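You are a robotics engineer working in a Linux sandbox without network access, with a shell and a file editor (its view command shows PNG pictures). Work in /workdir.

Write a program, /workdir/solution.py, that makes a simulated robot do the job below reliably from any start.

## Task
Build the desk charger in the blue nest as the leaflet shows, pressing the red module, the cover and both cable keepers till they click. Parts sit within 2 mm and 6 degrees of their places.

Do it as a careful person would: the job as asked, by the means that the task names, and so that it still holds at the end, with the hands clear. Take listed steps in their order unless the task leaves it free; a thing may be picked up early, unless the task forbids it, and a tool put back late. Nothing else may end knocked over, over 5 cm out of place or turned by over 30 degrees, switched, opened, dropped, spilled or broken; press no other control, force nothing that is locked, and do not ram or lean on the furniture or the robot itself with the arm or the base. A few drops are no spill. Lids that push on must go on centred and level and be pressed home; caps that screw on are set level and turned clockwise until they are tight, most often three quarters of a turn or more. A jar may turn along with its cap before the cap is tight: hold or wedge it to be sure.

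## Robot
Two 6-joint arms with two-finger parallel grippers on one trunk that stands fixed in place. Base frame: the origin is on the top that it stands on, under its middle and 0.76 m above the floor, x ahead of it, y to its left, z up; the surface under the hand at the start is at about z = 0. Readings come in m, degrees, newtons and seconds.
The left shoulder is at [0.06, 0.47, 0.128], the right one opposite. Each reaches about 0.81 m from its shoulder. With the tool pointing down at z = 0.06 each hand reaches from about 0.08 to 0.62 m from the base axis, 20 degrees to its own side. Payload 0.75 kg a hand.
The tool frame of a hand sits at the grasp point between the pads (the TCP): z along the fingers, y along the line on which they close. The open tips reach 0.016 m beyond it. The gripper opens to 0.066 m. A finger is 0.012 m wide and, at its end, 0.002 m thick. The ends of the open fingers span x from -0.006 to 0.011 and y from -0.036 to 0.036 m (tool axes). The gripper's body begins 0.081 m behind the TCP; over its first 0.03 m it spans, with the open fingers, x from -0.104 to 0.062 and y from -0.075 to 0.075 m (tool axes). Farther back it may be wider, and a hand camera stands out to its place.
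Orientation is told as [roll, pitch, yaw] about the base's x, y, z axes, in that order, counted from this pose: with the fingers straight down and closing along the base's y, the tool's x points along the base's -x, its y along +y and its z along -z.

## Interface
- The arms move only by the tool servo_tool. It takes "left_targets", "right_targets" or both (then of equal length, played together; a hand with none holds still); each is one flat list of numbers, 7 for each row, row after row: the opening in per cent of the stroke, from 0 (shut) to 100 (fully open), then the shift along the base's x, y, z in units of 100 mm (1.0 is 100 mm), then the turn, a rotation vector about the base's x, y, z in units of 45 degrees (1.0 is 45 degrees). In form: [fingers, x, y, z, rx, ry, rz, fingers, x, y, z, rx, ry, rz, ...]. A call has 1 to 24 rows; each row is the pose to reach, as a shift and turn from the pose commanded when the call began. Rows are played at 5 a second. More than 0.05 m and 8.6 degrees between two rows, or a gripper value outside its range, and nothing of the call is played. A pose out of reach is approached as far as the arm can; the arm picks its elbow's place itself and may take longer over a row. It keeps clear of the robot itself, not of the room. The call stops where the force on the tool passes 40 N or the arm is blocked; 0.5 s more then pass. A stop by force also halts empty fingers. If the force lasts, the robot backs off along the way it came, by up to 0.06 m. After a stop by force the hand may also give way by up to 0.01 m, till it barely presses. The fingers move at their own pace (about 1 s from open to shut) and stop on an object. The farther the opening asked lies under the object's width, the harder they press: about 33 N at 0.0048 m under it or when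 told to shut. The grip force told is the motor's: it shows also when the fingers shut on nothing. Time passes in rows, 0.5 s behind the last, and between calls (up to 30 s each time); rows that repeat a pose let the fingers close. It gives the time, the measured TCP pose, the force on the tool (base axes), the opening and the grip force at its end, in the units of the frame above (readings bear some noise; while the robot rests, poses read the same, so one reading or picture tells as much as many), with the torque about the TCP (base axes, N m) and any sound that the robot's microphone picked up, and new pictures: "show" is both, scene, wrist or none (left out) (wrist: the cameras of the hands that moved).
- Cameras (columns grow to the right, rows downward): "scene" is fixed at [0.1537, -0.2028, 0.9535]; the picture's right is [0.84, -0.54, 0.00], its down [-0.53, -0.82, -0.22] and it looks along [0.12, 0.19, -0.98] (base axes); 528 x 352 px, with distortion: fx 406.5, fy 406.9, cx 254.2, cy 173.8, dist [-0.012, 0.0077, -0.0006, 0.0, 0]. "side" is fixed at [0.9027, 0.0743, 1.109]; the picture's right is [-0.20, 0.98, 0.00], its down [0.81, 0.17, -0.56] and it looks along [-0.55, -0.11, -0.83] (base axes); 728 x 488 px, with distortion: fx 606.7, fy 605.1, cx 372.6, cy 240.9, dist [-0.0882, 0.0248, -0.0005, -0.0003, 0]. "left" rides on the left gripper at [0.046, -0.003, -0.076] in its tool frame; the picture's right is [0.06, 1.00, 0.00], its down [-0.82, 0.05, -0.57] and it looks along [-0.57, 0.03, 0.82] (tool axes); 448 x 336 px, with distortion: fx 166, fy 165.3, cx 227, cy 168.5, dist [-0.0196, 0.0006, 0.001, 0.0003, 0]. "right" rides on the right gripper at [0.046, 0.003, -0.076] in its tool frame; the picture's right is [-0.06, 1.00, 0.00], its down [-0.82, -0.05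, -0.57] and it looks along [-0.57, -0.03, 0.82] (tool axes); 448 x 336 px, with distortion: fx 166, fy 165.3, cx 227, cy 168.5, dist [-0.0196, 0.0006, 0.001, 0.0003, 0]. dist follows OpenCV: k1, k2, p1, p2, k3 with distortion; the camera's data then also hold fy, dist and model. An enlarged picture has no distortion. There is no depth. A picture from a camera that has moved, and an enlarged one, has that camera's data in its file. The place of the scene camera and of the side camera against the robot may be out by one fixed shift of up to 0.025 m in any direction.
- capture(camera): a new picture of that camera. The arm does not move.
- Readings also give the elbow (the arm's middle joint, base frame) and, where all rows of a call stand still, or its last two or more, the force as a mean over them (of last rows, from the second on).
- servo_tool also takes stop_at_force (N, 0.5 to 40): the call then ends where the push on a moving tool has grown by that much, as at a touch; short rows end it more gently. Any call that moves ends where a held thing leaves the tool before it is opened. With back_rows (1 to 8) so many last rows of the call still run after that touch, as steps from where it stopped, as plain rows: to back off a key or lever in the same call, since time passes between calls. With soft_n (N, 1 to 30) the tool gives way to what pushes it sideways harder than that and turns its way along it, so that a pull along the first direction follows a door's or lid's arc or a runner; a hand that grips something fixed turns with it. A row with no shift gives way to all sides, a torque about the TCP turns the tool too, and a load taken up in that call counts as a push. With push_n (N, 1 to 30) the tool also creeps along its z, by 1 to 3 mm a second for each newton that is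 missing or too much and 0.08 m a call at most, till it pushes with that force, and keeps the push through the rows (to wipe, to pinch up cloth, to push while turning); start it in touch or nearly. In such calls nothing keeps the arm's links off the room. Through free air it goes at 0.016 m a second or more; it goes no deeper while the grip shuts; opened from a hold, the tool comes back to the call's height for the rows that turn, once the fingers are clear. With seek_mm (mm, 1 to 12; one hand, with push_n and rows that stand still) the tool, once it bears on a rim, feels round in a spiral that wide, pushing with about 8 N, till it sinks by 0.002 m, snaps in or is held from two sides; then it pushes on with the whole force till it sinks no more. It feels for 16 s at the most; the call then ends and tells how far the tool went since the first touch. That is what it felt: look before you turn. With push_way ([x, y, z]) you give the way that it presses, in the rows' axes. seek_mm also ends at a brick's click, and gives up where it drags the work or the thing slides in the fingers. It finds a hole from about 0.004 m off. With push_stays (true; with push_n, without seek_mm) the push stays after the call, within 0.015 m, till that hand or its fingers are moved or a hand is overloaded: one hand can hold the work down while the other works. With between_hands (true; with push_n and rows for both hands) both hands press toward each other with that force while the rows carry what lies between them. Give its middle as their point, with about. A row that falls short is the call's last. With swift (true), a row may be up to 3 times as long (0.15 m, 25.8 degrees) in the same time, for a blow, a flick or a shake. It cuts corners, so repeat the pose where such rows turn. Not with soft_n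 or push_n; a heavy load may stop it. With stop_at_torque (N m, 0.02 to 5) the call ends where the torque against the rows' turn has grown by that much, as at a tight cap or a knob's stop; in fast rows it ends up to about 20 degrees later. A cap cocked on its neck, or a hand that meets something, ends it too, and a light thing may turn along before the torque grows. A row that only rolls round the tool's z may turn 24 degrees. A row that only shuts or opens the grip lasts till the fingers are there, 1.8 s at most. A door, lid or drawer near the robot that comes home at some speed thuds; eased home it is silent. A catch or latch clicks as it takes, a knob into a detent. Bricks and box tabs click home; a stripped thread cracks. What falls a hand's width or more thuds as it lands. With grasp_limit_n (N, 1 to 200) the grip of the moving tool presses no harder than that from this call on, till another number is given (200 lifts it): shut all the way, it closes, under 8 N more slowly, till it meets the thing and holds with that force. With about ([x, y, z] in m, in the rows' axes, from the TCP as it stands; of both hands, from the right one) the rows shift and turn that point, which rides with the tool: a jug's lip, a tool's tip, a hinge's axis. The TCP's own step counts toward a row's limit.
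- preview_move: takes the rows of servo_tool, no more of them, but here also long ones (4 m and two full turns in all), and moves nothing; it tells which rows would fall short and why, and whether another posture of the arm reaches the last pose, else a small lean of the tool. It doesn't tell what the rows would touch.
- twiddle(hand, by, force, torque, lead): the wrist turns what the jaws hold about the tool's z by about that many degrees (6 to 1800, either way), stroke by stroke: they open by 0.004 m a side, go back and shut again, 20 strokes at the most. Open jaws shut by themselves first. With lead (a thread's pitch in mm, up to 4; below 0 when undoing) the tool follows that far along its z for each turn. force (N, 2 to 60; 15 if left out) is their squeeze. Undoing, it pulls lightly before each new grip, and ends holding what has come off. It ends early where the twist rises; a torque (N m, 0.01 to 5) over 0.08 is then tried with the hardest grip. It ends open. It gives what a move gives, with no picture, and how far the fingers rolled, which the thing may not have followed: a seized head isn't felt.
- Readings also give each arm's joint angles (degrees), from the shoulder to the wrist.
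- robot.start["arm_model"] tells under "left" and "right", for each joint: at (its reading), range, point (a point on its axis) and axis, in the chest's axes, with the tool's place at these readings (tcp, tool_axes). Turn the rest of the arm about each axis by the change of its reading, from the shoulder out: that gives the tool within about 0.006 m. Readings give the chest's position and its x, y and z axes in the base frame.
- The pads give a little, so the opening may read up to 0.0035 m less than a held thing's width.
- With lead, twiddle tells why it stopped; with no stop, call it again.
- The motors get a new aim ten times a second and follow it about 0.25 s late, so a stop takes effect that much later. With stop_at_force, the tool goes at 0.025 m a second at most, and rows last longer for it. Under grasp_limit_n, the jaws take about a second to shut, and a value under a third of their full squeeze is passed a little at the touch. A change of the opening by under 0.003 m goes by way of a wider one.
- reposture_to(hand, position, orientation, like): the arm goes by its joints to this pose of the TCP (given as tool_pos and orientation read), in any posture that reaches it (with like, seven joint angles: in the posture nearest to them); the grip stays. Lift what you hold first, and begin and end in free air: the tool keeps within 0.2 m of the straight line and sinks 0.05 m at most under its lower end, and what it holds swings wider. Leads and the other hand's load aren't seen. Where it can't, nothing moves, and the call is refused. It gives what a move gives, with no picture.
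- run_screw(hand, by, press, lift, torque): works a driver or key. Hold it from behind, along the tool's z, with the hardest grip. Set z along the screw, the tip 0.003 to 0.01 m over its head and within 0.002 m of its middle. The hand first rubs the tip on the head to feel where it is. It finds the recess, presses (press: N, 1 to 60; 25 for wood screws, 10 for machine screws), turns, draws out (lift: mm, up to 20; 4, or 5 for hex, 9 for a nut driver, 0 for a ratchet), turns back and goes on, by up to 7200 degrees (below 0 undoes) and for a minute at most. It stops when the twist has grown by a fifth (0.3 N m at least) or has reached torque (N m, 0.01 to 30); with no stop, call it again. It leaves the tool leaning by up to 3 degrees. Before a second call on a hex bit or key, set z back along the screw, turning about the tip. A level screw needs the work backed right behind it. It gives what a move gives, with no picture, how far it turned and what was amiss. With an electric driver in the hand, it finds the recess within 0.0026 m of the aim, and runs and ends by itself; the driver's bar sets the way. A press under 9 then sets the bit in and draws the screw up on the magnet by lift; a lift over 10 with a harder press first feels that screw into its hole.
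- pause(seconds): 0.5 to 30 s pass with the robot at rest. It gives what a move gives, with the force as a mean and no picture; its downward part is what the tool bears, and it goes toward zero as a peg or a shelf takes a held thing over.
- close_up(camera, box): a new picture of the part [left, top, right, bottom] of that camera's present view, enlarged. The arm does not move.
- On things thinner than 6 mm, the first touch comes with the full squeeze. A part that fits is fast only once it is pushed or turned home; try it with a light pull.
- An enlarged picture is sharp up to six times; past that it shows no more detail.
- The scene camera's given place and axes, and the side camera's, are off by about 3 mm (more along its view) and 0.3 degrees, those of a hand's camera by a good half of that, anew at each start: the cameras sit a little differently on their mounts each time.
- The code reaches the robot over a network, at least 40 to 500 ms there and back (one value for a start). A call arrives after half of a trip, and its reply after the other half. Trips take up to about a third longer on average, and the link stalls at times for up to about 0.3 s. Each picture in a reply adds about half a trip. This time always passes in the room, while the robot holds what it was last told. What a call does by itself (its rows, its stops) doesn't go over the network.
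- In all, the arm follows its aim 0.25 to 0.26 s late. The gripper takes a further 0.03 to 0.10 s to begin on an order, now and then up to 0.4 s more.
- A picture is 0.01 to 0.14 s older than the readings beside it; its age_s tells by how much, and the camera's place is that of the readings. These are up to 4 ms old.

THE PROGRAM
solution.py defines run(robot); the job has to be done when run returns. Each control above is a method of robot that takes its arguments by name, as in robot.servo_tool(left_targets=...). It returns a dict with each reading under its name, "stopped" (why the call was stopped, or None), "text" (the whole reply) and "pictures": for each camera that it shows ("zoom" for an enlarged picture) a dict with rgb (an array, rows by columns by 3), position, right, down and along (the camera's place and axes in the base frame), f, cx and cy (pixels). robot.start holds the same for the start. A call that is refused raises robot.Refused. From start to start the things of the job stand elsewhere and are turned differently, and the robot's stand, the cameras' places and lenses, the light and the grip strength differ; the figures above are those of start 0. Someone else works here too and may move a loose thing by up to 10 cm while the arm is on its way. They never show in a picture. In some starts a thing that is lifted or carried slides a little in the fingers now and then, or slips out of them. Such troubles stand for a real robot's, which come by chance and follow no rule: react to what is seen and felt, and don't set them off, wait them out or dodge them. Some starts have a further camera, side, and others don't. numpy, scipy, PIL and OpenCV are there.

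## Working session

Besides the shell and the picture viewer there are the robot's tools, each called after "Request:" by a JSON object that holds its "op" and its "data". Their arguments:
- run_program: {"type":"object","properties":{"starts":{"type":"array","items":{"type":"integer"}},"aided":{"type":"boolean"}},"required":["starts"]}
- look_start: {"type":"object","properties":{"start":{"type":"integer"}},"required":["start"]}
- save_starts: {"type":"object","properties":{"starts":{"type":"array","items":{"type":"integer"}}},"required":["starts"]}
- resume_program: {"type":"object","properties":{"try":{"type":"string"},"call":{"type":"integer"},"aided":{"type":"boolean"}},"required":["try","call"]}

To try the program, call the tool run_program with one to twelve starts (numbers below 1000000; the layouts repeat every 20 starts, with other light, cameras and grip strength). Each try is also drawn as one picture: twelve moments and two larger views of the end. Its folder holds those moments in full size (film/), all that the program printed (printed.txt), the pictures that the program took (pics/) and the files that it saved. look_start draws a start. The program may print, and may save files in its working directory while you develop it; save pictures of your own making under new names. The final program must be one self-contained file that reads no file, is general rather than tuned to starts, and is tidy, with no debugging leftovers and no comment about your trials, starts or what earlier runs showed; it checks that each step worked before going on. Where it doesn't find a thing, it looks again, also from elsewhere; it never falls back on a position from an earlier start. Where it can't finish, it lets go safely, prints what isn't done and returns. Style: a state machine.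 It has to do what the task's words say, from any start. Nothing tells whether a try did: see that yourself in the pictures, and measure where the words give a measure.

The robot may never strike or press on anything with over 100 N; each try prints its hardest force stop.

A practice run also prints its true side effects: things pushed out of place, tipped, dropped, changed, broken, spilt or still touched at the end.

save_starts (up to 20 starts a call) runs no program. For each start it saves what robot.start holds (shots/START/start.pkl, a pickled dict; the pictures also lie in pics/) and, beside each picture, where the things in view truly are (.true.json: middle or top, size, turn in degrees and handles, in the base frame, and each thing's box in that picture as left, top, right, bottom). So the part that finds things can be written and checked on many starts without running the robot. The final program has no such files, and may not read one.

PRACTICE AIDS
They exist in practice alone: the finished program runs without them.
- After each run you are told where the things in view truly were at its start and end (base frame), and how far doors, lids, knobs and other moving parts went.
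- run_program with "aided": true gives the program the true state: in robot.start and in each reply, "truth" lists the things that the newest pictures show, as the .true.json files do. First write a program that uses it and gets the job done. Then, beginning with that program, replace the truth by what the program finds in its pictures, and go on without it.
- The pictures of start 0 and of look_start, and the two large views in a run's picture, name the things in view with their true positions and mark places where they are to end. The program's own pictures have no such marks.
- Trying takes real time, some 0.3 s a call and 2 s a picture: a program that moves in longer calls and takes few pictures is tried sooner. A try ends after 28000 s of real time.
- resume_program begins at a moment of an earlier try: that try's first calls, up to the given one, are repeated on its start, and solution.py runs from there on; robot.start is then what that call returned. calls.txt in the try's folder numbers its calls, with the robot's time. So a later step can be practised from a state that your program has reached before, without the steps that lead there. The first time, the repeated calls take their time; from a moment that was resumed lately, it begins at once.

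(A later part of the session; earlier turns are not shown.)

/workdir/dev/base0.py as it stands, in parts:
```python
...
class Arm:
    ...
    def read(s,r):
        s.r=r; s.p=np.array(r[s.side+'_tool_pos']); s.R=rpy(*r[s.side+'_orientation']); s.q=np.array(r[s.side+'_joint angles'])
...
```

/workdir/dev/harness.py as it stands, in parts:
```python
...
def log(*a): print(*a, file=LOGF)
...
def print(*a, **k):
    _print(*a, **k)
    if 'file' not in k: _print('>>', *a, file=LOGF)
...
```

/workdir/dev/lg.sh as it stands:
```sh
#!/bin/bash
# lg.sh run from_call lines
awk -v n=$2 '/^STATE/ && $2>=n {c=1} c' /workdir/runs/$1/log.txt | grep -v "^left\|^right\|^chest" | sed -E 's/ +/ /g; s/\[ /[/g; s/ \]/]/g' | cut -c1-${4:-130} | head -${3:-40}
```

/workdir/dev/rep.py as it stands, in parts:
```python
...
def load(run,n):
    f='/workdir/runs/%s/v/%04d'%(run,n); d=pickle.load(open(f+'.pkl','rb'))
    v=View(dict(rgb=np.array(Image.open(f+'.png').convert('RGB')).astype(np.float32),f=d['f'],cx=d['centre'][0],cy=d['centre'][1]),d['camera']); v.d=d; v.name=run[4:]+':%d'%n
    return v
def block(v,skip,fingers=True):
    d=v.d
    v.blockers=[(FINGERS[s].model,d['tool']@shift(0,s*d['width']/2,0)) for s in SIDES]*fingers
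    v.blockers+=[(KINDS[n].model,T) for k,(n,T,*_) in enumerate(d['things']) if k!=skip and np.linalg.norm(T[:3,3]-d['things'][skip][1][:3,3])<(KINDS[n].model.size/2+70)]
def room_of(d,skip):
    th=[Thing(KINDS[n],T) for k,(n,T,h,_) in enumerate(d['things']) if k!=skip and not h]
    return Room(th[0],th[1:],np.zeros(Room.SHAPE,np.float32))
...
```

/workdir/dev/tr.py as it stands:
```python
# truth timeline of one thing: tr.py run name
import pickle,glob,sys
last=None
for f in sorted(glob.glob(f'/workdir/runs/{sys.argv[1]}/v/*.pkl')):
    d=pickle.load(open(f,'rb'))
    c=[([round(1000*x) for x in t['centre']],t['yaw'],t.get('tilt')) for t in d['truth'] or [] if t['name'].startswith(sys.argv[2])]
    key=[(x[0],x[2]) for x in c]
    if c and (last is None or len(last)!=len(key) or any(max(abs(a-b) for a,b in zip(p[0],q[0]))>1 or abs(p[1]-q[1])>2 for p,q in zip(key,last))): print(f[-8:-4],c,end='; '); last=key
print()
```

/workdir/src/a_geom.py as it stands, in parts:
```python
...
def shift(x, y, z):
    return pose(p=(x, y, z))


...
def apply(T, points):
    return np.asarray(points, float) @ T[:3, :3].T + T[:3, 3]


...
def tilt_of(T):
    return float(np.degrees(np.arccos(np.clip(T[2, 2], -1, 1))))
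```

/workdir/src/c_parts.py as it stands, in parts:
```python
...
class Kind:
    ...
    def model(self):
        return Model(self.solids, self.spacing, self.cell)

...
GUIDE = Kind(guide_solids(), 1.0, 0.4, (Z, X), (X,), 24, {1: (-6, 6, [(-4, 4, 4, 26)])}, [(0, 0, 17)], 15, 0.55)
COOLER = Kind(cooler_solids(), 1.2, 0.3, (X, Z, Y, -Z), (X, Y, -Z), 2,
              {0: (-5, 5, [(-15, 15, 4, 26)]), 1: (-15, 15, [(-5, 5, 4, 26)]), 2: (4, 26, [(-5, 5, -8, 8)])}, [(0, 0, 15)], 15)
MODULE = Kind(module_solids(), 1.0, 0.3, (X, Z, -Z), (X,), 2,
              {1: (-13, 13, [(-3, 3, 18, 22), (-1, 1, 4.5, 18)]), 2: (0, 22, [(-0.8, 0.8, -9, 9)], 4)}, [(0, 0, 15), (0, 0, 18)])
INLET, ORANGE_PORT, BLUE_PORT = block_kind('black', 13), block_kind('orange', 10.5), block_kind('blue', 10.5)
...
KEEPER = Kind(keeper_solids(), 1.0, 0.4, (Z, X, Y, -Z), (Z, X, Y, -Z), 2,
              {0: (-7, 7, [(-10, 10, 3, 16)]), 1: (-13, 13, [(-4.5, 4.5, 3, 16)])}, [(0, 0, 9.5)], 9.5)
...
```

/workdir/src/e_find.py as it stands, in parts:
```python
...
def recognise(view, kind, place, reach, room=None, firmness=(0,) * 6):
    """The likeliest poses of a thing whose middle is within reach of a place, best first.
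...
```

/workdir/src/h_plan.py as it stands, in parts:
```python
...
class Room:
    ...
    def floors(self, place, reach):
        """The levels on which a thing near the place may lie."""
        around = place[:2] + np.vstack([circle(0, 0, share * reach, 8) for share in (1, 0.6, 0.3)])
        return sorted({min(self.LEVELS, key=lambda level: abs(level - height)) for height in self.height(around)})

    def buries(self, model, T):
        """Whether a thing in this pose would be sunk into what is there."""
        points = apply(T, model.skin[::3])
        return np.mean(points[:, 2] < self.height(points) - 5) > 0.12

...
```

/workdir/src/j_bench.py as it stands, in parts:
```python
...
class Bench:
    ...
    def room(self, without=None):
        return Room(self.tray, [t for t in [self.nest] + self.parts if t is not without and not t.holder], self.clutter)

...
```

View /tmp/m.png

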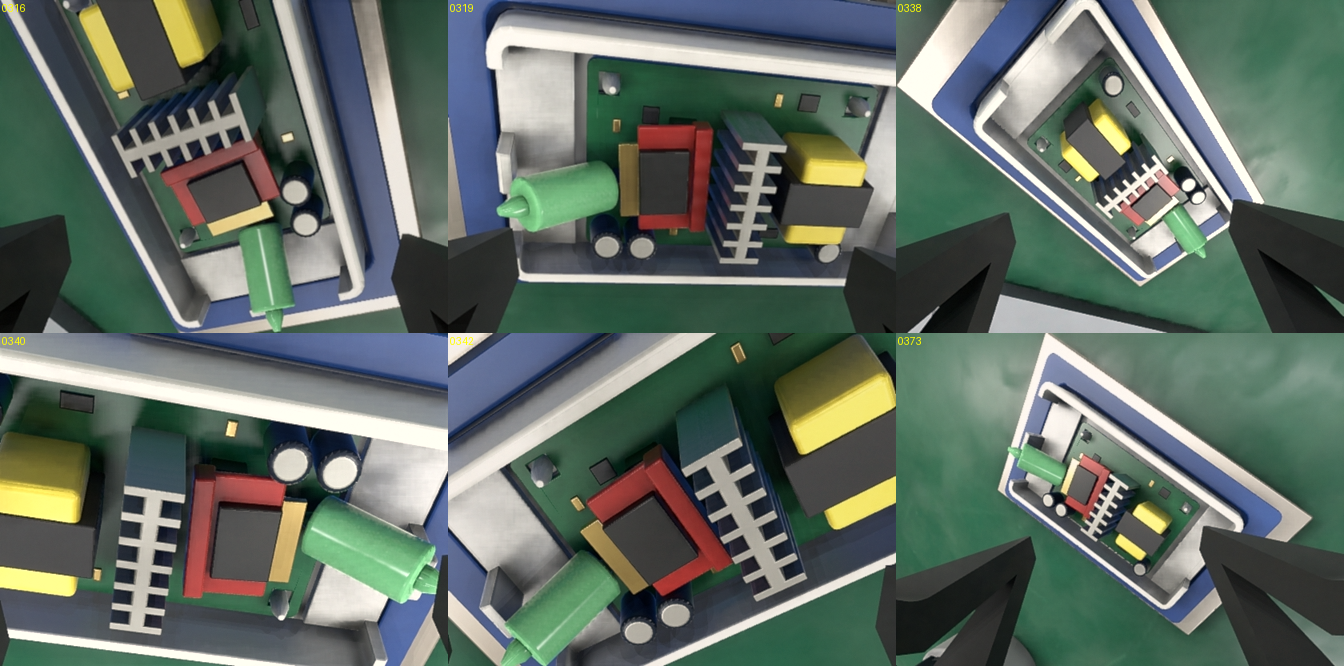

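```bash
cd /workdir; export OMP_NUM_THREADS=1 OPENBLAS_NUM_THREADS=1; cat > /tmp/t.py <<'E'
exec(open('/workdir/dev/rep.py').read())
for n in (340,342,371,373):
    v=load('029_start245',n); th=v.d['things']; k=[i for i,t in enumerate(th) if t[0]=='MODULE'][0]
    place=apply(th[k][1],MODULE.model.middle); reach=14 if n<360 else 65
    for drop in (0,1):
        if drop:
            g=[i for i,t in enumerate(th) if t[0]=='GUIDE'][0]; th[g]=('GUIDE',shift(0,0,-200)@th[g][1],False,False)
        block(v,k); room=room_of(v.d,k)
        r=recognise(v,MODULE,place,reach,room)
        print(n,drop,place.round(),room.floors(place,reach+10),[(apply(s.T,MODULE.model.middle).round().tolist(),round(tilt_of(s.T)),'%.2f %.2f'%(s.support,s.colour),room.buries(MODULE.model,s.T)) for s in r[:2]])
E
python /tmp/t.py; python - <<'E'
import glob,re,numpy as np
S={}
for f in sorted(glob.glob('/workdir/runs/02[789]*/log.txt')):
    for l in open(f):
        m=re.match(r'STATE (\d+) (.*) (\w+) t=',l)
        if m: st=m[3]; continue
        m=re.match(r'\s+track (\d+) (GUIDE|COOLER|MODULE|INLET|BLUE_PORT|KEEPER) (OK|NO) sup \[([^\]]*)\]',l)
        if m and st in('check','inspect'): S.setdefault((m[2],st),[]).append((max(map(float,m[4].split())),f.split('/')[3][-3:]+':'+m[1]))
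for k,v in sorted(S.items()):
    v.sort(); print(k,len(v),np.percentile([x for x,_ in v],[10,25,50]).round(2),[(x,n) for x,n in v[:9] if x<0.36])
E
```

```text
340 0 [190. -94.  24.] [23.0, 36.0, 52.0] [([195.0, -91.0, 29.0], 93, '0.61 0.93', np.True_), ([182.0, -95.0, 35.0], 3, '0.25 0.61', np.False_)]
340 1 [190. -94.  24.] [23.0, 36.0, 52.0] [([196.0, -91.0, 28.0], 91, '0.63 0.94', np.False_), ([193.0, -88.0, 35.0], 110, '0.30 0.55', np.False_)]
342 0 [190. -94.  24.] [23.0, 36.0, 52.0] [([191.0, -91.0, 31.0], 88, '0.60 0.87', np.True_), ([190.0, -89.0, 28.0], 97, '0.37 0.62', np.True_)]
342 1 [190. -94.  24.] [23.0, 36.0, 52.0] [([191.0, -90.0, 31.0], 88, '0.64 0.89', np.False_), ([189.0, -89.0, 27.0], 96, '0.31 0.57', np.False_)]
371 0 [ 186. -109.   27.] [0, 12.0, 23.0, 36.0] [([190.0, -103.0, 46.0], 169, '0.23 0.64', np.False_), ([210.0, -117.0, 60.0], 177, '0.26 0.48', np.False_)]
371 1 [ 186. -109.   27.] [0, 12.0, 23.0, 36.0] [([192.0, -92.0, 31.0], 89, '0.58 0.95', np.False_), ([192.0, -100.0, 51.0], 173, '0.21 0.63', np.False_)]
373 0 [ 186. -109.   27.] [0, 12.0, 23.0, 36.0] [([204.0, -147.0, 69.0], 178, '0.29 0.46', np.False_), ([130.0, -12.0, 11.0], 1, '0.45 0.00', np.False_)]
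373 1 [ 186. -109.   27.] [0, 12.0, 23.0, 36.0] [([192.0, -91.0, 30.0], 88, '0.61 0.85', np.False_), ([192.0, -90.0, 28.0], 98, '0.36 0.50', np.False_)]
('BLUE_PORT', 'check') 64 [0.66 0.69 0.72] []
('BLUE_PORT', 'inspect') 40 [0.52 0.6  0.64] []
('COOLER', 'check') 70 [0.65 0.68 0.72] []
('COOLER', 'inspect') 74 [0.49 0.53 0.58] [(0.2, '245:0506'), (0.21, '245:0509'), (0.3, '245:0504')]
('GUIDE', 'check') 82 [0.56 0.58 0.61] []
('GUIDE', 'inspect') 78 [0.1 0.5 0.6] [(0.02, '245:0443'), (0.02, '245:0446'), (0.04, '204:0413'), (0.05, '204:0295'), (0.05, '239:0361'), (0.06, '204:0300'), (0.06, '239:0363'), (0.07, '204:0418'), (0.11, '204:0415')]
('INLET', 'check') 64 [0.62 0.65 0.71] []
('INLET', 'inspect') 49 [0.57 0.6  0.64] []
('KEEPER', 'check') 120 [0.82 0.84 0.86] []
('KEEPER', 'inspect') 60 [0.74 0.8  0.82] []
('MODULE', 'check') 68 [0.53 0.55 0.6 ] [(0.31, '245:0319')]
('MODULE', 'inspect') 53 [0.48 0.49 0.52] []
```

```bash
cd /workdir; for r in 029_start211 029_start229; do grep -B9 'in the way' runs/$r/log.txt | sed -E 's/ +/ /g; s/\[ /[/g; s/ \]/]/g' | cut -c1-120; done; n=$(grep 'STATE.*mains inlet find' runs/029_start224/log.txt | head -1 | cut -d' ' -f2); dev/lg.sh 029_start224 $n 400 130 | grep -v ' mv \|misfit' | head -70;  python dev/tr.py 029_start224 mains | cut -c1-300; python dev/tr.py 029_start224 assembly | cut -c1-300
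```

```text
 plan 0.50 right w 21.8 final lean 14/15 tip [-22.55 -0. 5.2] goal [188.73 63.89 22.95]
STATE 89 main board pick t=166 real=338
 mv 90 r free to [444.96 -37.9 64.44] miss [-1.55 -1.28 1.89] F [-7.6 -8.9 -2.1] w 31.1
 track 0091 BOARD OK sup [0.64 0.64] inn [-1.46 1.94 -0.46 -0.44 0.95 0.38] z 3.8
 mv 92 r free to [445.89 -35.13 45.67] miss [-1.13 -0.32 -0.48] F [-4. -2.4 -0.5] w 31.1
 mv 93 r free to [447.44 -33. 35.73] miss [0.6 1.81 5.58] F [-6.3 -6.3 0.7] w 31.1
 mv 94 r free to [446.67 -33.65 35.69] miss [-0.17 1.16 5.54] F [-12.9 -11.4 -0.5] w 31.1
 mv 95 r free to [447.37 -33.13 35.56] miss [0.53 1.68 5.41] F [1.1 1.2 3.] w 31.1
 mv 96 r free to [447.46 -33.13 35.55] miss [0.62 1.69 5.4] F [9.1 7.7 4.3] w 31.1
>> main board: something is in the way of the fingers
 plan 0.48 right w 21.8 final lean 15/15 tip [-22.55 0. 5.2] goal [183.1 48.73 22.91]
STATE 84 main board pick t=174 real=334
 mv 85 r free to [457.02 -30.04 71.51] miss [0.02 -0.03 4.28] F [-14.2 -13.7 -2.4] w 30.9
 track 0086 BOARD OK sup [0.64 0.64] inn [-0.2 0.26 0.27 -0.02 0.29 0.05] z 0.7
 mv 87 r free to [457.76 -29.25 54.02] miss [0.63 0.59 2.64] F [5.8 6.4 1.4] w 30.9
 mv 88 r free to [457.91 -28.82 40.22] miss [0.72 1.01 4.84] F [-6.3 -7.4 1.6] w 30.7
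 mv 89 r free to [457.99 -28.63 40.21] miss [0.81 1.21 4.83] F [-2.6 -1.6 2.5] w 30.9
 mv 90 r free to [458.33 -28.34 40.12] miss [1.14 1.5 4.74] F [-0.3 -0.2 2.7] w 30.9
 mv 91 r free to [458.31 -28.34 40.21] miss [1.12 1.5 4.83] F [-5.8 -5.8 2.7] w 30.9
>> main board: something is in the way of the fingers
STATE 248 red module accept t=466 real=818
STATE 248 mains inlet find t=466 real=818
 lose INLET [416. 201. 10.]
STATE 253 mains inlet search t=477 real=834
 track top TRAY OK sup [0.76] inn [-0. 0.86 3.86 0.19 -0.07 0.35] z 2.1
 nest [186.37 -34.7 10.47] moved [-0.65 -1.33 -0.03 -0.01 -0.02 0.13]
 enter INLET [290. 330. 9.] yaw 96 tilt 93
STATE 267 mains inlet find t=485 real=866
 lose INLET [290. 330. 9.]
STATE 272 mains inlet search t=507 real=892
 track top TRAY OK sup [0.74] inn [-0.34 0.11 1.7 0.25 0.1 0.08] z 1.5
 nest [186.4 -34.75 10.47] moved [-0.04 -0.12 0.01 0. 0. 0.01]
 enter INLET [419. 204. 8.] yaw -140 tilt 94
STATE 286 mains inlet find t=517 real=918
 lose INLET [419. 204. 8.]
STATE 292 mains inlet search t=537 real=943
 enter INLET [186. -35. 26.] yaw 0 tilt 0
STATE 292 mains inlet find t=537 real=943
 lose INLET [186. -35. 26.]
STATE 297 mains inlet search t=553 real=970
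 track top TRAY OK sup [0.64] inn [-10.95 22.85 -4.22 0.01 -0.16 0.33] z 2.1
>> mains inlet: the nest is not where it was
STATE 305 mains inlet recover t=564 real=988
STATE 305 mains inlet review t=564 real=988
 track top TRAY OK sup [0.74] inn [-0.33 0.07 1.53 0.24 0.13 0.06] z 1.5
 nest [186.38 -35.01 10.47] moved [-0.03 -0.13 0. 0. -0. 0.02]
 enter INLET [284. -397. 12.] yaw -34 tilt 92
 nest [186.34 -31.83 10.52] moved [-0.04 3.18 0.05 -0. -0. 0.09]
STATE 320 mains inlet inspect t=577 real=1015
 track 0322 HOUSING OK sup [0.66 0.66] inn [0.07 -0.56 0.29 0.48 0.51 -0.33] z 2.2
 track 0322 NEST OK sup [0.63] inn [-0.03 -0.64 -0.16 -0.48 0.04 -0.37] z 2.5
 track 0322 BOARD OK sup [0.47] inn [0.1 -0.02 -0.18 0.2 0.25 -0.31] z 0.9
 track 0322 HOUSING OK sup [0.72 0.72] inn [-0.07 0.28 0.23 0.63 0.57 -0.07] z 1.7
 track 0322 BOARD OK sup [0.47 0.48] inn [-0.04 0.01 -0.13 0.17 0.35 -0.11] z 0.6
 track 0322 GUIDE OK sup [0.47 0.48] inn [0.22 -0.16 -0.66 0.05 0.37 1.75] z 0.6
 track 0322 COOLER OK sup [0.59 0.59] inn [0.15 -0.23 -0.31 -0.1 0. 0.16] z 0.5
 track 0322 MODULE OK sup [0.46 0.48] inn [-1.26 -0.65 -0.23 -1.62 3.68 0.1] z 2.6
STATE 322 mains inlet find t=581 real=1021
 lose INLET [284. -397. 12.]
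STATE 329 mains inlet search t=600 real=1045
 enter INLET [371. -204. 22.] yaw 16 tilt 83
STATE 331 mains inlet find t=605 real=1056
 lose INLET [371. -204. 22.]
STATE 335 mains inlet search t=616 real=1073
 enter INLET [468. 104. 23.] yaw -93 tilt 180
STATE 337 mains inlet find t=620 real=1084
 lose INLET [468. 104. 23.]
STATE 344 mains inlet search t=642 real=1114
 enter INLET [524. 27. 18.] yaw 82 tilt 108
STATE 346 mains inlet find t=646 real=1123
 lose INLET [524. 27. 18.]
STATE 351 mains inlet search t=660 real=1142
 enter INLET [231. -255. 13.] yaw -141 tilt 90
STATE 355 mains inlet find t=672 real=1162
 lose INLET [231. -255. 13.]
STATE 359 mains inlet search t=683 real=1178
 enter INLET [471. -156. 21.] yaw -59 tilt 90
STATE 361 mains inlet find t=687 real=1189
 lose INLET [471. -156. 21.]
STATE 365 mains inlet search t=700 real=1208
 enter INLET [458. 199. 9.] yaw 126 tilt 90
STATE 369 mains inlet find t=711 real=1229
 lose INLET [458. 199. 9.]
STATE 373 mains inlet search t=724 real=1247
 enter INLET [161. -119. 9.] yaw 47 tilt 90
STATE 377 mains inlet find t=736 real=1268
 lose INLET [161. -119. 9.]
STATE 381 mains inlet search t=749 real=1288
 enter INLET [333. -151. 21.] yaw 7 tilt 91
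STATE 383 mains inlet find t=753 real=1297
0020 [([346, 147, 23], -65.0, 0)]; 0499 [([346, 147, 55], -65.0, 0)]; 0501 [([138, -49, 75], 20.0, 1)]; 0503 [([138, -50, 50], 20.0, 1)]; 0508 [([139, -50, 32], 20.0, 1)]; 
0020 [([184, -33, 11], -160.0, 0)]; 
```

```bash
cd /workdir; ls; wc -l src/*.py; ls runs | tail -15
```

```text
bak
dev
pics
runs
shots
solution.py
src
start0
   100 src/a_geom.py
   187 src/b_model.py
   150 src/c_parts.py
   248 src/d_fit.py
   208 src/e_find.py
   217 src/f_arm.py
   195 src/g_belief.py
   274 src/h_plan.py
   415 src/j_bench.py
   481 src/k_job.py
  2475 total
028_start235
028_start237
028_start239
029_start211
029_start224
029_start229
029_start239
029_start240
029_start241
029_start242
029_start243
029_start245
029_start246
029_start248
029_start254
```

```bash
cd /workdir; cat src/k_job.py
```

```text
# ---------------------------------------------------------------- the job

class Pecks:
    """Chooses where to try a hole next, from where the part has landed in vain."""

    GRID = np.stack(np.mgrid[-3:3.01:0.15, -3:3.01:0.15], -1)

    def __init__(self):
        self.odds, self.count = np.exp(-np.linalg.norm(self.GRID, axis=2) / 0.45), 0
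        self.drift = np.zeros(2)

    def wish(self):
        chance = cv2.GaussianBlur(self.odds, (0, 0), 3)
        return self.GRID[np.unravel_index(chance.argmax(), chance.shape)]

    def aim(self):
        """Where to aim, given how the arm has drifted on its way down."""
        return np.r_[self.wish() - self.drift, 0]

    def missed(self, landing):
        self.count += 1
        self.drift += np.clip(landing[:2] - self.wish(), -2, 2) / min(self.count + 1, 4)
        self.odds *= 1 - 0.8 * np.exp(-(np.abs(self.GRID - landing[:2]).max(2) / 0.55) ** 4)


class Job:
    """The state machine. Each state is a method that returns the next one."""

    SQUEEZE, MOST_TROUBLES, MOST_PICKS = 28, 10, 14

    def __init__(self, robot):
        self.bench = Bench(robot)
        self.part = self.plan = self.origin = self.pecks = None
        self.troubles, self.picks = collections.Counter(), collections.Counter()
        self.spoilt, self.clicked, self.looks, self.shaken = [], set(), 0, False
        self.reach, self.trust = 14, 0.0
        self.state = self.withdraw

    def run(self):
        while self.state:
            try:
                self.state = self.state()
            except Trouble as trouble:
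                print(f'{self.step.name}: {trouble}')
                self.troubles[self.step.name] += 1
                self.state = self.after_trouble()

    def after_trouble(self):
        if self.state in (self.give_up, self.finish):
            return self.report
        if self.troubles[self.step.name] > self.MOST_TROUBLES:
            return self.give_up
        return self.state if self.state in (self.withdraw, self.survey) else self.recover

    @property
    def left(self):
        return [step for step in STEPS if step.name not in self.bench.fitted]

    @property
    def step(self):
        return (self.left or STEPS[-1:])[0]

    def base(self, step):
        return self.bench.fitted.get(step.base, self.bench.nest)

    def seats(self, step, ways_round=NEST.twins):
        base = self.base(step)
        return [base.pose @ twin @ step.seat for twin in (ways_round if base.kind is NEST else [np.eye(4)])]

    def seat(self, step=None, part=None):
        """The part's seat, turned as near to the part as it may be."""
        step, part = step or self.step, part or self.part
        T = self.plan.goal if part.holder and self.plan.final else part.pose
        return min((twin_near(step.kind, seat, T) for seat in self.seats(step)), key=lambda seat: angle(seat @ inv(T)))

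    def misfit(self, step=None, part=None):
        """The step from the seat to the part, in the seat's axes."""
        part = part or self.part
        seat, middle = self.seat(step, part), shift(*part.kind.model.middle)
        return both(seat).T @ gap(part.pose @ middle, seat @ middle)

    def sits(self, step=None, part=None, high=0.0):
        """Whether the part is believed to be in its seat, or at most that much over it."""
        part = part or self.part
        misfit = self.misfit(step, part) / (2 if part in self.clicked else 1)
        misfit[2] -= np.clip(misfit[2], 0, high)
        return np.linalg.norm(misfit[:3]) < 1.8 and np.linalg.norm(misfit[3:5 if part.kind is GUIDE else 6]) < 5.5

    def tool_for(self, T):
        """The tool's pose that puts the held part at T."""
        return T @ inv(self.part.local)

    def withdraw(self):
        """Takes both arms out of the fixed cameras' view."""
        for arm in self.bench.arms:
            arm.anchor()
            if abs(arm.joints[0]) < 140:
                arm.follow([arm.joints - (0, 4, 0, 0, 0, 0), arm.folded(max(abs(arm.joints[0]), 50)), arm.folded(150)])
        return self.survey

    def survey(self):
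        bench = self.bench
        camera = bench.overheads[self.troubles[self.step.name] % len(bench.overheads)]
        view = camera.panorama(bench.robot, WORK_AREA, 1.5)
        bench.find_fixtures(view)
        view = bench.balance(view)
        bench.use(bench.nearest_arm(bench.nest.middle))
        bench.scan(view)
        return self.find

    def find(self):
        """Measures the next part with the hand's camera."""
        bench, step = self.bench, self.step
        rivals = [part for part in bench.loose() if part.kind is step.kind]
        if not rivals:
            return self.search
        self.part = part = self.part if self.part in rivals else rivals[0]
        place, reach, trust = part.middle, self.reach, self.trust
        self.reach, self.trust = 14, 0.0
        bench.use(bench.nearest_arm(place))
        if not bench.locate(part, place, reach, trust):
            part.local = shift(*(place - part.middle)) @ part.local
            bench.refute(part)
            return self.search
        self.looks = 0
        if self.sits(high=step.proud):
            return self.press if step.press and part not in self.clicked else self.accept
        return self.choose

    def search(self):
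        """Looks for the next part from one more place."""
        bench, number = self.bench, self.looks
        self.looks += 1
        if number == 2:
            part = next(part for part in bench.missing if part.kind is self.step.kind)
            bench.enter(part, part.kind.resting(np.eye(3), bench.nest.middle, NEST_FLOOR), bench.nest)
            self.part, self.reach = part, 65
            return self.find
        view = bench.overview(max(number - 2, 0) if number > 1 else 0)
        if view is None:
            self.looks = 0
            self.troubles[self.step.name] += 4
            raise Trouble('it is nowhere to be seen')
        if view.source in bench.overheads:
            bench.find_nest(view, 160)
        bench.scan(view)
        return self.find

    def choose(self):
        bench, part, step = self.bench, self.part, self.step

        def penalties(arm, tools):
            cost = np.full(len(tools), 0.0 if arm is bench.arm else 0.4)
            for tool in self.spoilt:
                cost += 1.5 * (np.linalg.norm(tools[:, :3, :3] - tool[:3, :3], axis=(1, 2)) < 0.5)
            return cost

        self.picks[step.name] += 1
        if self.picks[step.name] > self.MOST_PICKS:
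            return self.give_up
        room = bench.room(without=part)
        seats = self.seats(step, self.handy_ways_round() if step.kind is HOUSING else None)
        for _ in range(4):  # a flat part may lie in one of the tray's shallow pockets
            for spare in (PICK_SPARE, 3.5):
                self.plan = plan_transfer(bench.arms, part.kind, part.pose, seats, room, spare, penalties)
                if self.plan:
                    bench.use(self.plan.arm)
                    return self.pick
            room.lower(1.2)
        raise Trouble('there is no way to take hold of it')

    def handy_ways_round(self):
        """The ways round in the nest that leave the hand most room to bring the module in."""
        bench, costs = self.bench, []
        module = next((part for part in bench.loose() if part.kind is MODULE), None)
        if module is None:
            return NEST.twins
        for twin in NEST.twins:
            built = {'nest': Thing(NEST, bench.nest.pose @ twin)}
            for step in itertools.takewhile(lambda step: step.kind is not MODULE, STEPS):
                built[step.name] = Thing(step.kind, built[step.base].pose @ step.seat)
            gone = [thing.kind for thing in built.values()] + [MODULE]
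            room = Room(bench.tray, [*built.values()] + [part for part in bench.loose() if part.kind not in gone], bench.clutter)
            seats = [built[step.base].pose @ step.seat for step in STEPS if step.kind is MODULE]
            plan = plan_transfer(bench.arms, MODULE, module.pose, seats, room)
            costs.append(plan.cost if plan else np.inf)
        return [twin for twin, cost in zip(NEST.twins, costs) if cost <= min(costs) + 0.1]

    def pick(self):
        bench, part, plan = self.bench, self.part, self.plan
        arm, size = bench.arm, part.kind.model.size

        def above(height):
            tool = part.pose @ plan.grip
            return shift(*unit(Z - tool[2, 1] * tool[:3, 1]) * height) @ tool

        arm.opening = min(plan.width + plan.spare, Arm.STROKE)
        bench.go(above(32))
        if not bench.track(bench.picture(part.middle, 1.1 * size + 12), part, sliding(2, 3)):
            raise Trouble('it is no longer where it was seen')
        self.origin = part.pose
        self.spoilt.append(above(0))
        for height, stride, tolerance in ((16, 5, (1.5, 1.5, 3)), (0, 3, (1.2, 1.2, 0.7))):
            arm.glide(above(height), stride)
            arm.settle(above(height), tolerance, 3)
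            if np.linalg.norm(gap(above(height), arm.pose)[:3]) > 4.5:
                raise Trouble('something is in the way of the fingers')
        arm.grip(0, grasp_limit_n=self.SQUEEZE)
        if not -4 < arm.width - plan.width < 2.5:
            if arm.width < 1.5:
                bench.refute(part)
            arm.grip(plan.width + plan.spare)
            raise Trouble('the fingers did not close on it as planned')
        bench.belief.hand(part, arm)
        self.clicked.discard(part)
        self.centre_in_pads(np.array([0.4, 2, 0.3, 4, 1.5, 4]))
        arm.glide(raised(arm.pose, 12), 4, free=False)
        arm.glide(raised(arm.pose, 22))
        self.check_hold(bench.picture(part.middle, 1.1 * size + 10))
        self.spoilt.pop()
        return self.carry

    def centre_in_pads(self, slack):
        """Takes in that the pads have moved the part by about the slack, and hold it square between them."""
        part, belief = self.part, self.bench.belief
        belief.loosen([part], slack)
        closing = part.local[:3, :3] @ self.plan.grip[:3, 1]
        grip = self.plan.grip[:3, 3] + self.plan.grip[:3, :3] @ TIP
        R = aligning(closing, Y) @ part.local[:3, :3]
        square = pose(R, apply(part.local, grip) * (1, 0, 1) - R @ grip)
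        belief.assume(part, Thing(None, np.eye(4), part.holder), part.holder.pose @ square, (ANY, 0.25, ANY, 1.5, ANY, 1.0))

    def holding(self):
        return bool(self.part and self.part.holder) and self.bench.arm.width > self.plan.width - 5

    def check_hold(self, view):
        if not self.holding():
            raise Trouble('it has slipped out of the fingers')
        if not self.bench.track(view, self.part, np.array([2, 0.2, 3.5, 1.2, 4.5, 1.2]), need=0.35):
            raise Trouble('it is not in the fingers as it should be')

    def hover(self):
        """How high over its seat the part is brought; a large one goes higher, to be clear of what lies beside the nest."""
        return max(self.step.sink + 26, (64 - self.seat()[2, 3]) * (self.step.kind in SHELLS))

    def carry(self):
        self.pecks = Pecks()
        self.bench.go(self.tool_for(raised(self.seat(), self.hover()) if self.plan.final else raised(self.plan.goal, 26)))
        return self.align if self.plan.final else self.put_down

    def put_down(self):
        bench, part, goal = self.bench, self.part, self.plan.goal
        try:
            self.check_hold(bench.picture(part.middle, 1.1 * part.kind.model.size + 10))
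        except Trouble:
            if not self.holding():
                raise
        bench.arm.glide(self.tool_for(raised(goal, 4)), 5, free=False)
        bench.arm.glide(self.tool_for(raised(goal, -1)), 1.5, free=False)
        self.let_go(PICK_SPARE)
        self.reach, self.trust = 18, 0.17
        return self.review if self.shaken else self.find

    def let_go(self, spare):
        bench, arm = self.bench, self.bench.arm
        bench.belief.hand(self.part, None)
        arm.relax()
        arm.grip(self.plan.width + min(spare, self.plan.spare))
        arm.glide(raised(arm.pose, 12), 3, free=False)
        arm.glide(raised(arm.pose, 16))

    def look_at_seat(self, margin):
        """Measures the held part and the work in one picture, and tells if the work was seen."""
        model, seat = self.part.kind.model, self.seat()
        view = self.bench.picture((self.part.middle + apply(seat, model.middle)) / 2, max(0.9 * model.size, 45) + margin)
        self.check_hold(view)
        return self.bench.track_work(view)

    def align(self):
        """Brings the part close over its seat. A large one hides that, so it is first held to either side."""
        arm, sink, large, seen = self.bench.arm, self.step.sink, self.step.kind in SHELLS, False
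        for aside in (0, 50, -50) if large else (0,):
            over = self.tool_for(self.seat() @ shift(0, aside, self.hover()))
            if np.linalg.norm(gap(over, arm.pose)[:3]) > 8 and np.isfinite(arm.strain(over)):
                arm.glide(over, 15)
            seen |= self.look_at_seat(85)
        if seen:
            if large:
                arm.glide(self.tool_for(raised(self.seat(), self.hover() - 6)), 10)
            arm.glide(self.tool_for(raised(self.seat(), sink + 4)), 5)
            if self.look_at_seat(40) or large:
                return self.insert
        raise Trouble('its place is not where it was')

    def insert(self):
        """Lowers the part once, and pushes it home if it goes in."""
        bench, step, arm, pecks = self.bench, self.step, self.bench.arm, self.pecks
        clicks = bench.robot.clicks

        def over_seat(height):
            return self.tool_for(self.seat() @ shift(*pecks.aim() + height * Z))

        arm.glide(over_seat(step.sink + 2.5), 2, free=False)
        arm.settle(over_seat(step.sink + 2.5), (0.6, 0.6, 1.5), 1)
        arm.glide(over_seat(step.sink - 3.5), 1, free=False)
        if step.kind is COVER:
            self.rub(clicks)
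        if not self.holding():
            raise Trouble('it has slipped out of the fingers')
        landing = self.misfit()
        if landing[2] > step.sink + 12:
            self.spoilt.append(self.origin @ self.plan.grip)
            raise Trouble('it cannot be brought down to its place')
        entered = landing[2] < step.sink - 1.2 or bench.robot.clicks > clicks
        if entered:
            arm.glide(self.tool_for(raised(self.seat(), -1)), 1.5, free=False)
            for force in (3, 6) if step.press else (3,):
                if bench.robot.clicks == clicks:
                    arm.bear_down(force)
        if step.press and bench.robot.clicks > clicks:
            self.clicked.add(self.part)
            self.let_go(SEAT_SPARE)
            return self.check
        pecks.missed(landing)
        if entered or step.kind is COVER or pecks.count % 3 == 0:
            bench.belief.loosen([self.part], np.array([0.2, 0.1, 0.4, 0.5, 2.5, 0.5]), PAD)
            bench.shake_work()
            self.look_at_seat(40)
            misfit = self.misfit()
            if misfit[2] < max(step.proud / 2, step.sink - 5, 1.2) and np.linalg.norm(misfit[:2]) < 3:
                self.let_go(SEAT_SPARE)
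                return self.check
            if entered:
                arm.glide(raised(arm.pose, max(step.sink + 2 - misfit[2], 2)), 2, free=False)
        if pecks.count >= 24:
            self.spoilt.append(self.origin @ self.plan.grip)
            raise Trouble('it does not go in')
        if pecks.count % 6:
            return self.insert
        arm.glide(raised(arm.pose, 12), 3, free=False)
        return self.align

    def rub(self, clicks):
        """Works the cover to and fro on top of the blocks, so that its end walls drop into their grooves."""
        arm, wish, drift = self.bench.arm, self.pecks.wish(), np.zeros(2)
        phases = np.linspace(0, 2 * np.pi, 19)[1:]
        direction = Y if self.pecks.count % 2 else X
        for sweep in (0.7, -1.5, 1.5, -2.2):
            height = self.misfit()[2]
            if self.bench.robot.clicks > clicks or height < 0.5 or not self.holding():
                return
            middle = self.seat() @ shift(*wish - drift, height)
            way = [self.tool_for(middle @ shift(*sweep * np.sin(phase) * direction) @ turn(Z, 3 * np.sin(3 * phase))) for phase in phases]
            arm.follow(arm.aim(np.array(way)), False, 5)
            drift += 0.6 * np.clip(self.misfit()[:2] - wish, -2, 2)

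    def press(self):
        """Pushes the part with the shut fingers till it clicks."""
        bench, arm, part = self.bench, self.bench.arm, self.part
        self.picks[self.step.name] += 1
        point, clicks = apply(part.pose, self.step.press), bench.robot.clicks
        heading, leans = np.degrees(np.arctan2(*(point - arm.shoulder)[1::-1])), np.repeat((0, 8, 16, 24), 2)
        R = np.array([rot(Z * heading) @ rot(Y * -lean) @ rot(Z * (yaw_of(part.pose) - heading + 90 + 180 * k)) @ DOWN
                      for k, lean in enumerate(leans)])
        tools = pose(R, point - R @ TIP)
        tool = tools[(arm.strain(tools) + (leans / 16) ** 2 + np.abs(arm.aim(tools) - arm.joints)[:, 5] / 400).argmin()]
        arm.opening = 0
        bench.go(raised(tool, 15))
        arm.glide(raised(tool, 3), 4)
        arm.settle(raised(tool, 3), (0.6, 0.6, 1.5), 2)
        arm.glide(raised(tool, -2), 1.5, free=False)
        for force in (5, 10, 16, 22, 28):
            if bench.robot.clicks > clicks or arm.bear_down(force):
                break
        if bench.robot.clicks > clicks:
            self.clicked.add(part)
        arm.glide(raised(tool, 8), 3, free=False)
        arm.opening = Arm.STROKE
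        arm.glide(raised(tool, 30))
        self.measure()
        if not self.sits() or (part not in self.clicked and self.misfit()[2] > 0.7):
            return self.choose
        return self.accept

    def measure(self):
        """Measures the part against the work from two sides."""
        bench, part, views, seen = self.bench, self.part, [], []
        bench.belief.loosen([part], spread(0.7, 1.5))
        bench.shake_work()
        for _ in range(2):
            views.append(bench.view_of(part.middle, 125 + 0.4 * part.kind.model.size, max(part.kind.model.size, 50) + 35, views))
            if not bench.track_work(views[-1]):
                raise Trouble('the work is not where it was')
            seen.append(bench.track(views[-1], part, spread(1.5, 4), need=0.35))
        if not any(seen):
            raise Trouble('it is not where it was let go')

    def check(self):
        step = self.step
        self.measure()
        if step.press and self.part not in self.clicked and self.sits(high=step.proud):
            return self.press
        if not self.sits():
            raise Trouble('it does not sit in its place')
        return self.accept

    def accept(self):
        bench, step = self.bench, self.step
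        bench.belief.assume(self.part, self.base(step), self.seat(), (0.5, 0.5, 0.3, 0.5, 0.5, 10 if step.kind is GUIDE else 1))
        bench.mark_fitted(step, self.part)
        self.part, self.spoilt = None, []
        return self.inspect if self.step.kind is COVER or bench.built_on(step.name) or not self.left else self.find

    def inspect(self):
        """Makes sure that the fitted parts which can be seen still sit in their places."""
        bench, views, missed = self.bench, [], collections.Counter()
        shut = 'top cover' in bench.fitted
        doubtful = [step for step in STEPS if step.name in bench.fitted and (step.kind in (COVER, KEEPER) or not shut)]
        while doubtful and len(views) < 3:
            views.append(bench.view_of(bench.nest.middle + 20 * Z, 150, 140, views))
            for step in list(doubtful) if bench.track_work(views[-1]) else ():
                part = bench.fitted[step.name]
                if bench.showing(views[-1], part) > 1.5 * part.kind.model.size:
                    along = [bench.fitted[name] for name in bench.built_on(step.name)]
                    slack = spread(2.5, 2.5) if step.kind is HOUSING else spread(0.5, 1.5)
                    if bench.track(views[-1], part, slack, 0.3, along) and self.sits(step, part):
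                        doubtful.remove(step)
                    missed[step.name] += 1
        for step in [step for step in doubtful if missed[step.name] > 1][:1]:
            print(f'{step.name}: it may have come loose')
            self.troubles[step.name] += 1
            if self.troubles[step.name] <= 3:
                self.part = bench.mark_loose(step.name)
        return self.find if self.left else self.finish

    def recover(self):
        """Lifts the hand clear; what it still holds goes back to where it came from."""
        bench, arm, part = self.bench, self.bench.arm, self.part
        self.shaken = True
        if part and part.holder and not self.holding():
            bench.belief.hand(part, None)
            part.local = part.kind.resting(part.local[:3, :3], part.middle, float(bench.room(without=part).height(part.middle)))
            self.reach = 45
        if arm.pose[2, 3] < 110:
            arm.glide(raised(arm.pose, 30), 4, free=False)
        if self.holding():
            self.plan = self.plan._replace(goal=self.origin, final=False)
            return self.carry
        return self.review

    def review(self):
        """Finds the nest and the loose things anew."""
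        bench = self.bench
        view = bench.overview(0)
        bench.find_nest(view, 160)
        bench.scan(view)
        bench.use(bench.nearest_arm(bench.nest.middle))
        bench.find_nest()
        self.shaken = False
        return self.inspect

    def give_up(self):
        if self.holding():
            self.bench.go(self.tool_for(raised(self.origin, 25)))
            self.bench.arm.glide(self.tool_for(self.origin), 3, free=False)
            self.let_go(PICK_SPARE)
        return self.finish

    def finish(self):
        for arm in self.bench.arms:
            self.bench.park(arm)
        return self.report

    def report(self):
        print('Not fitted: ' + ', '.join(step.name for step in self.left) if self.left else 'The charger is built.')


def run(robot):
    Job(robot).run()
```

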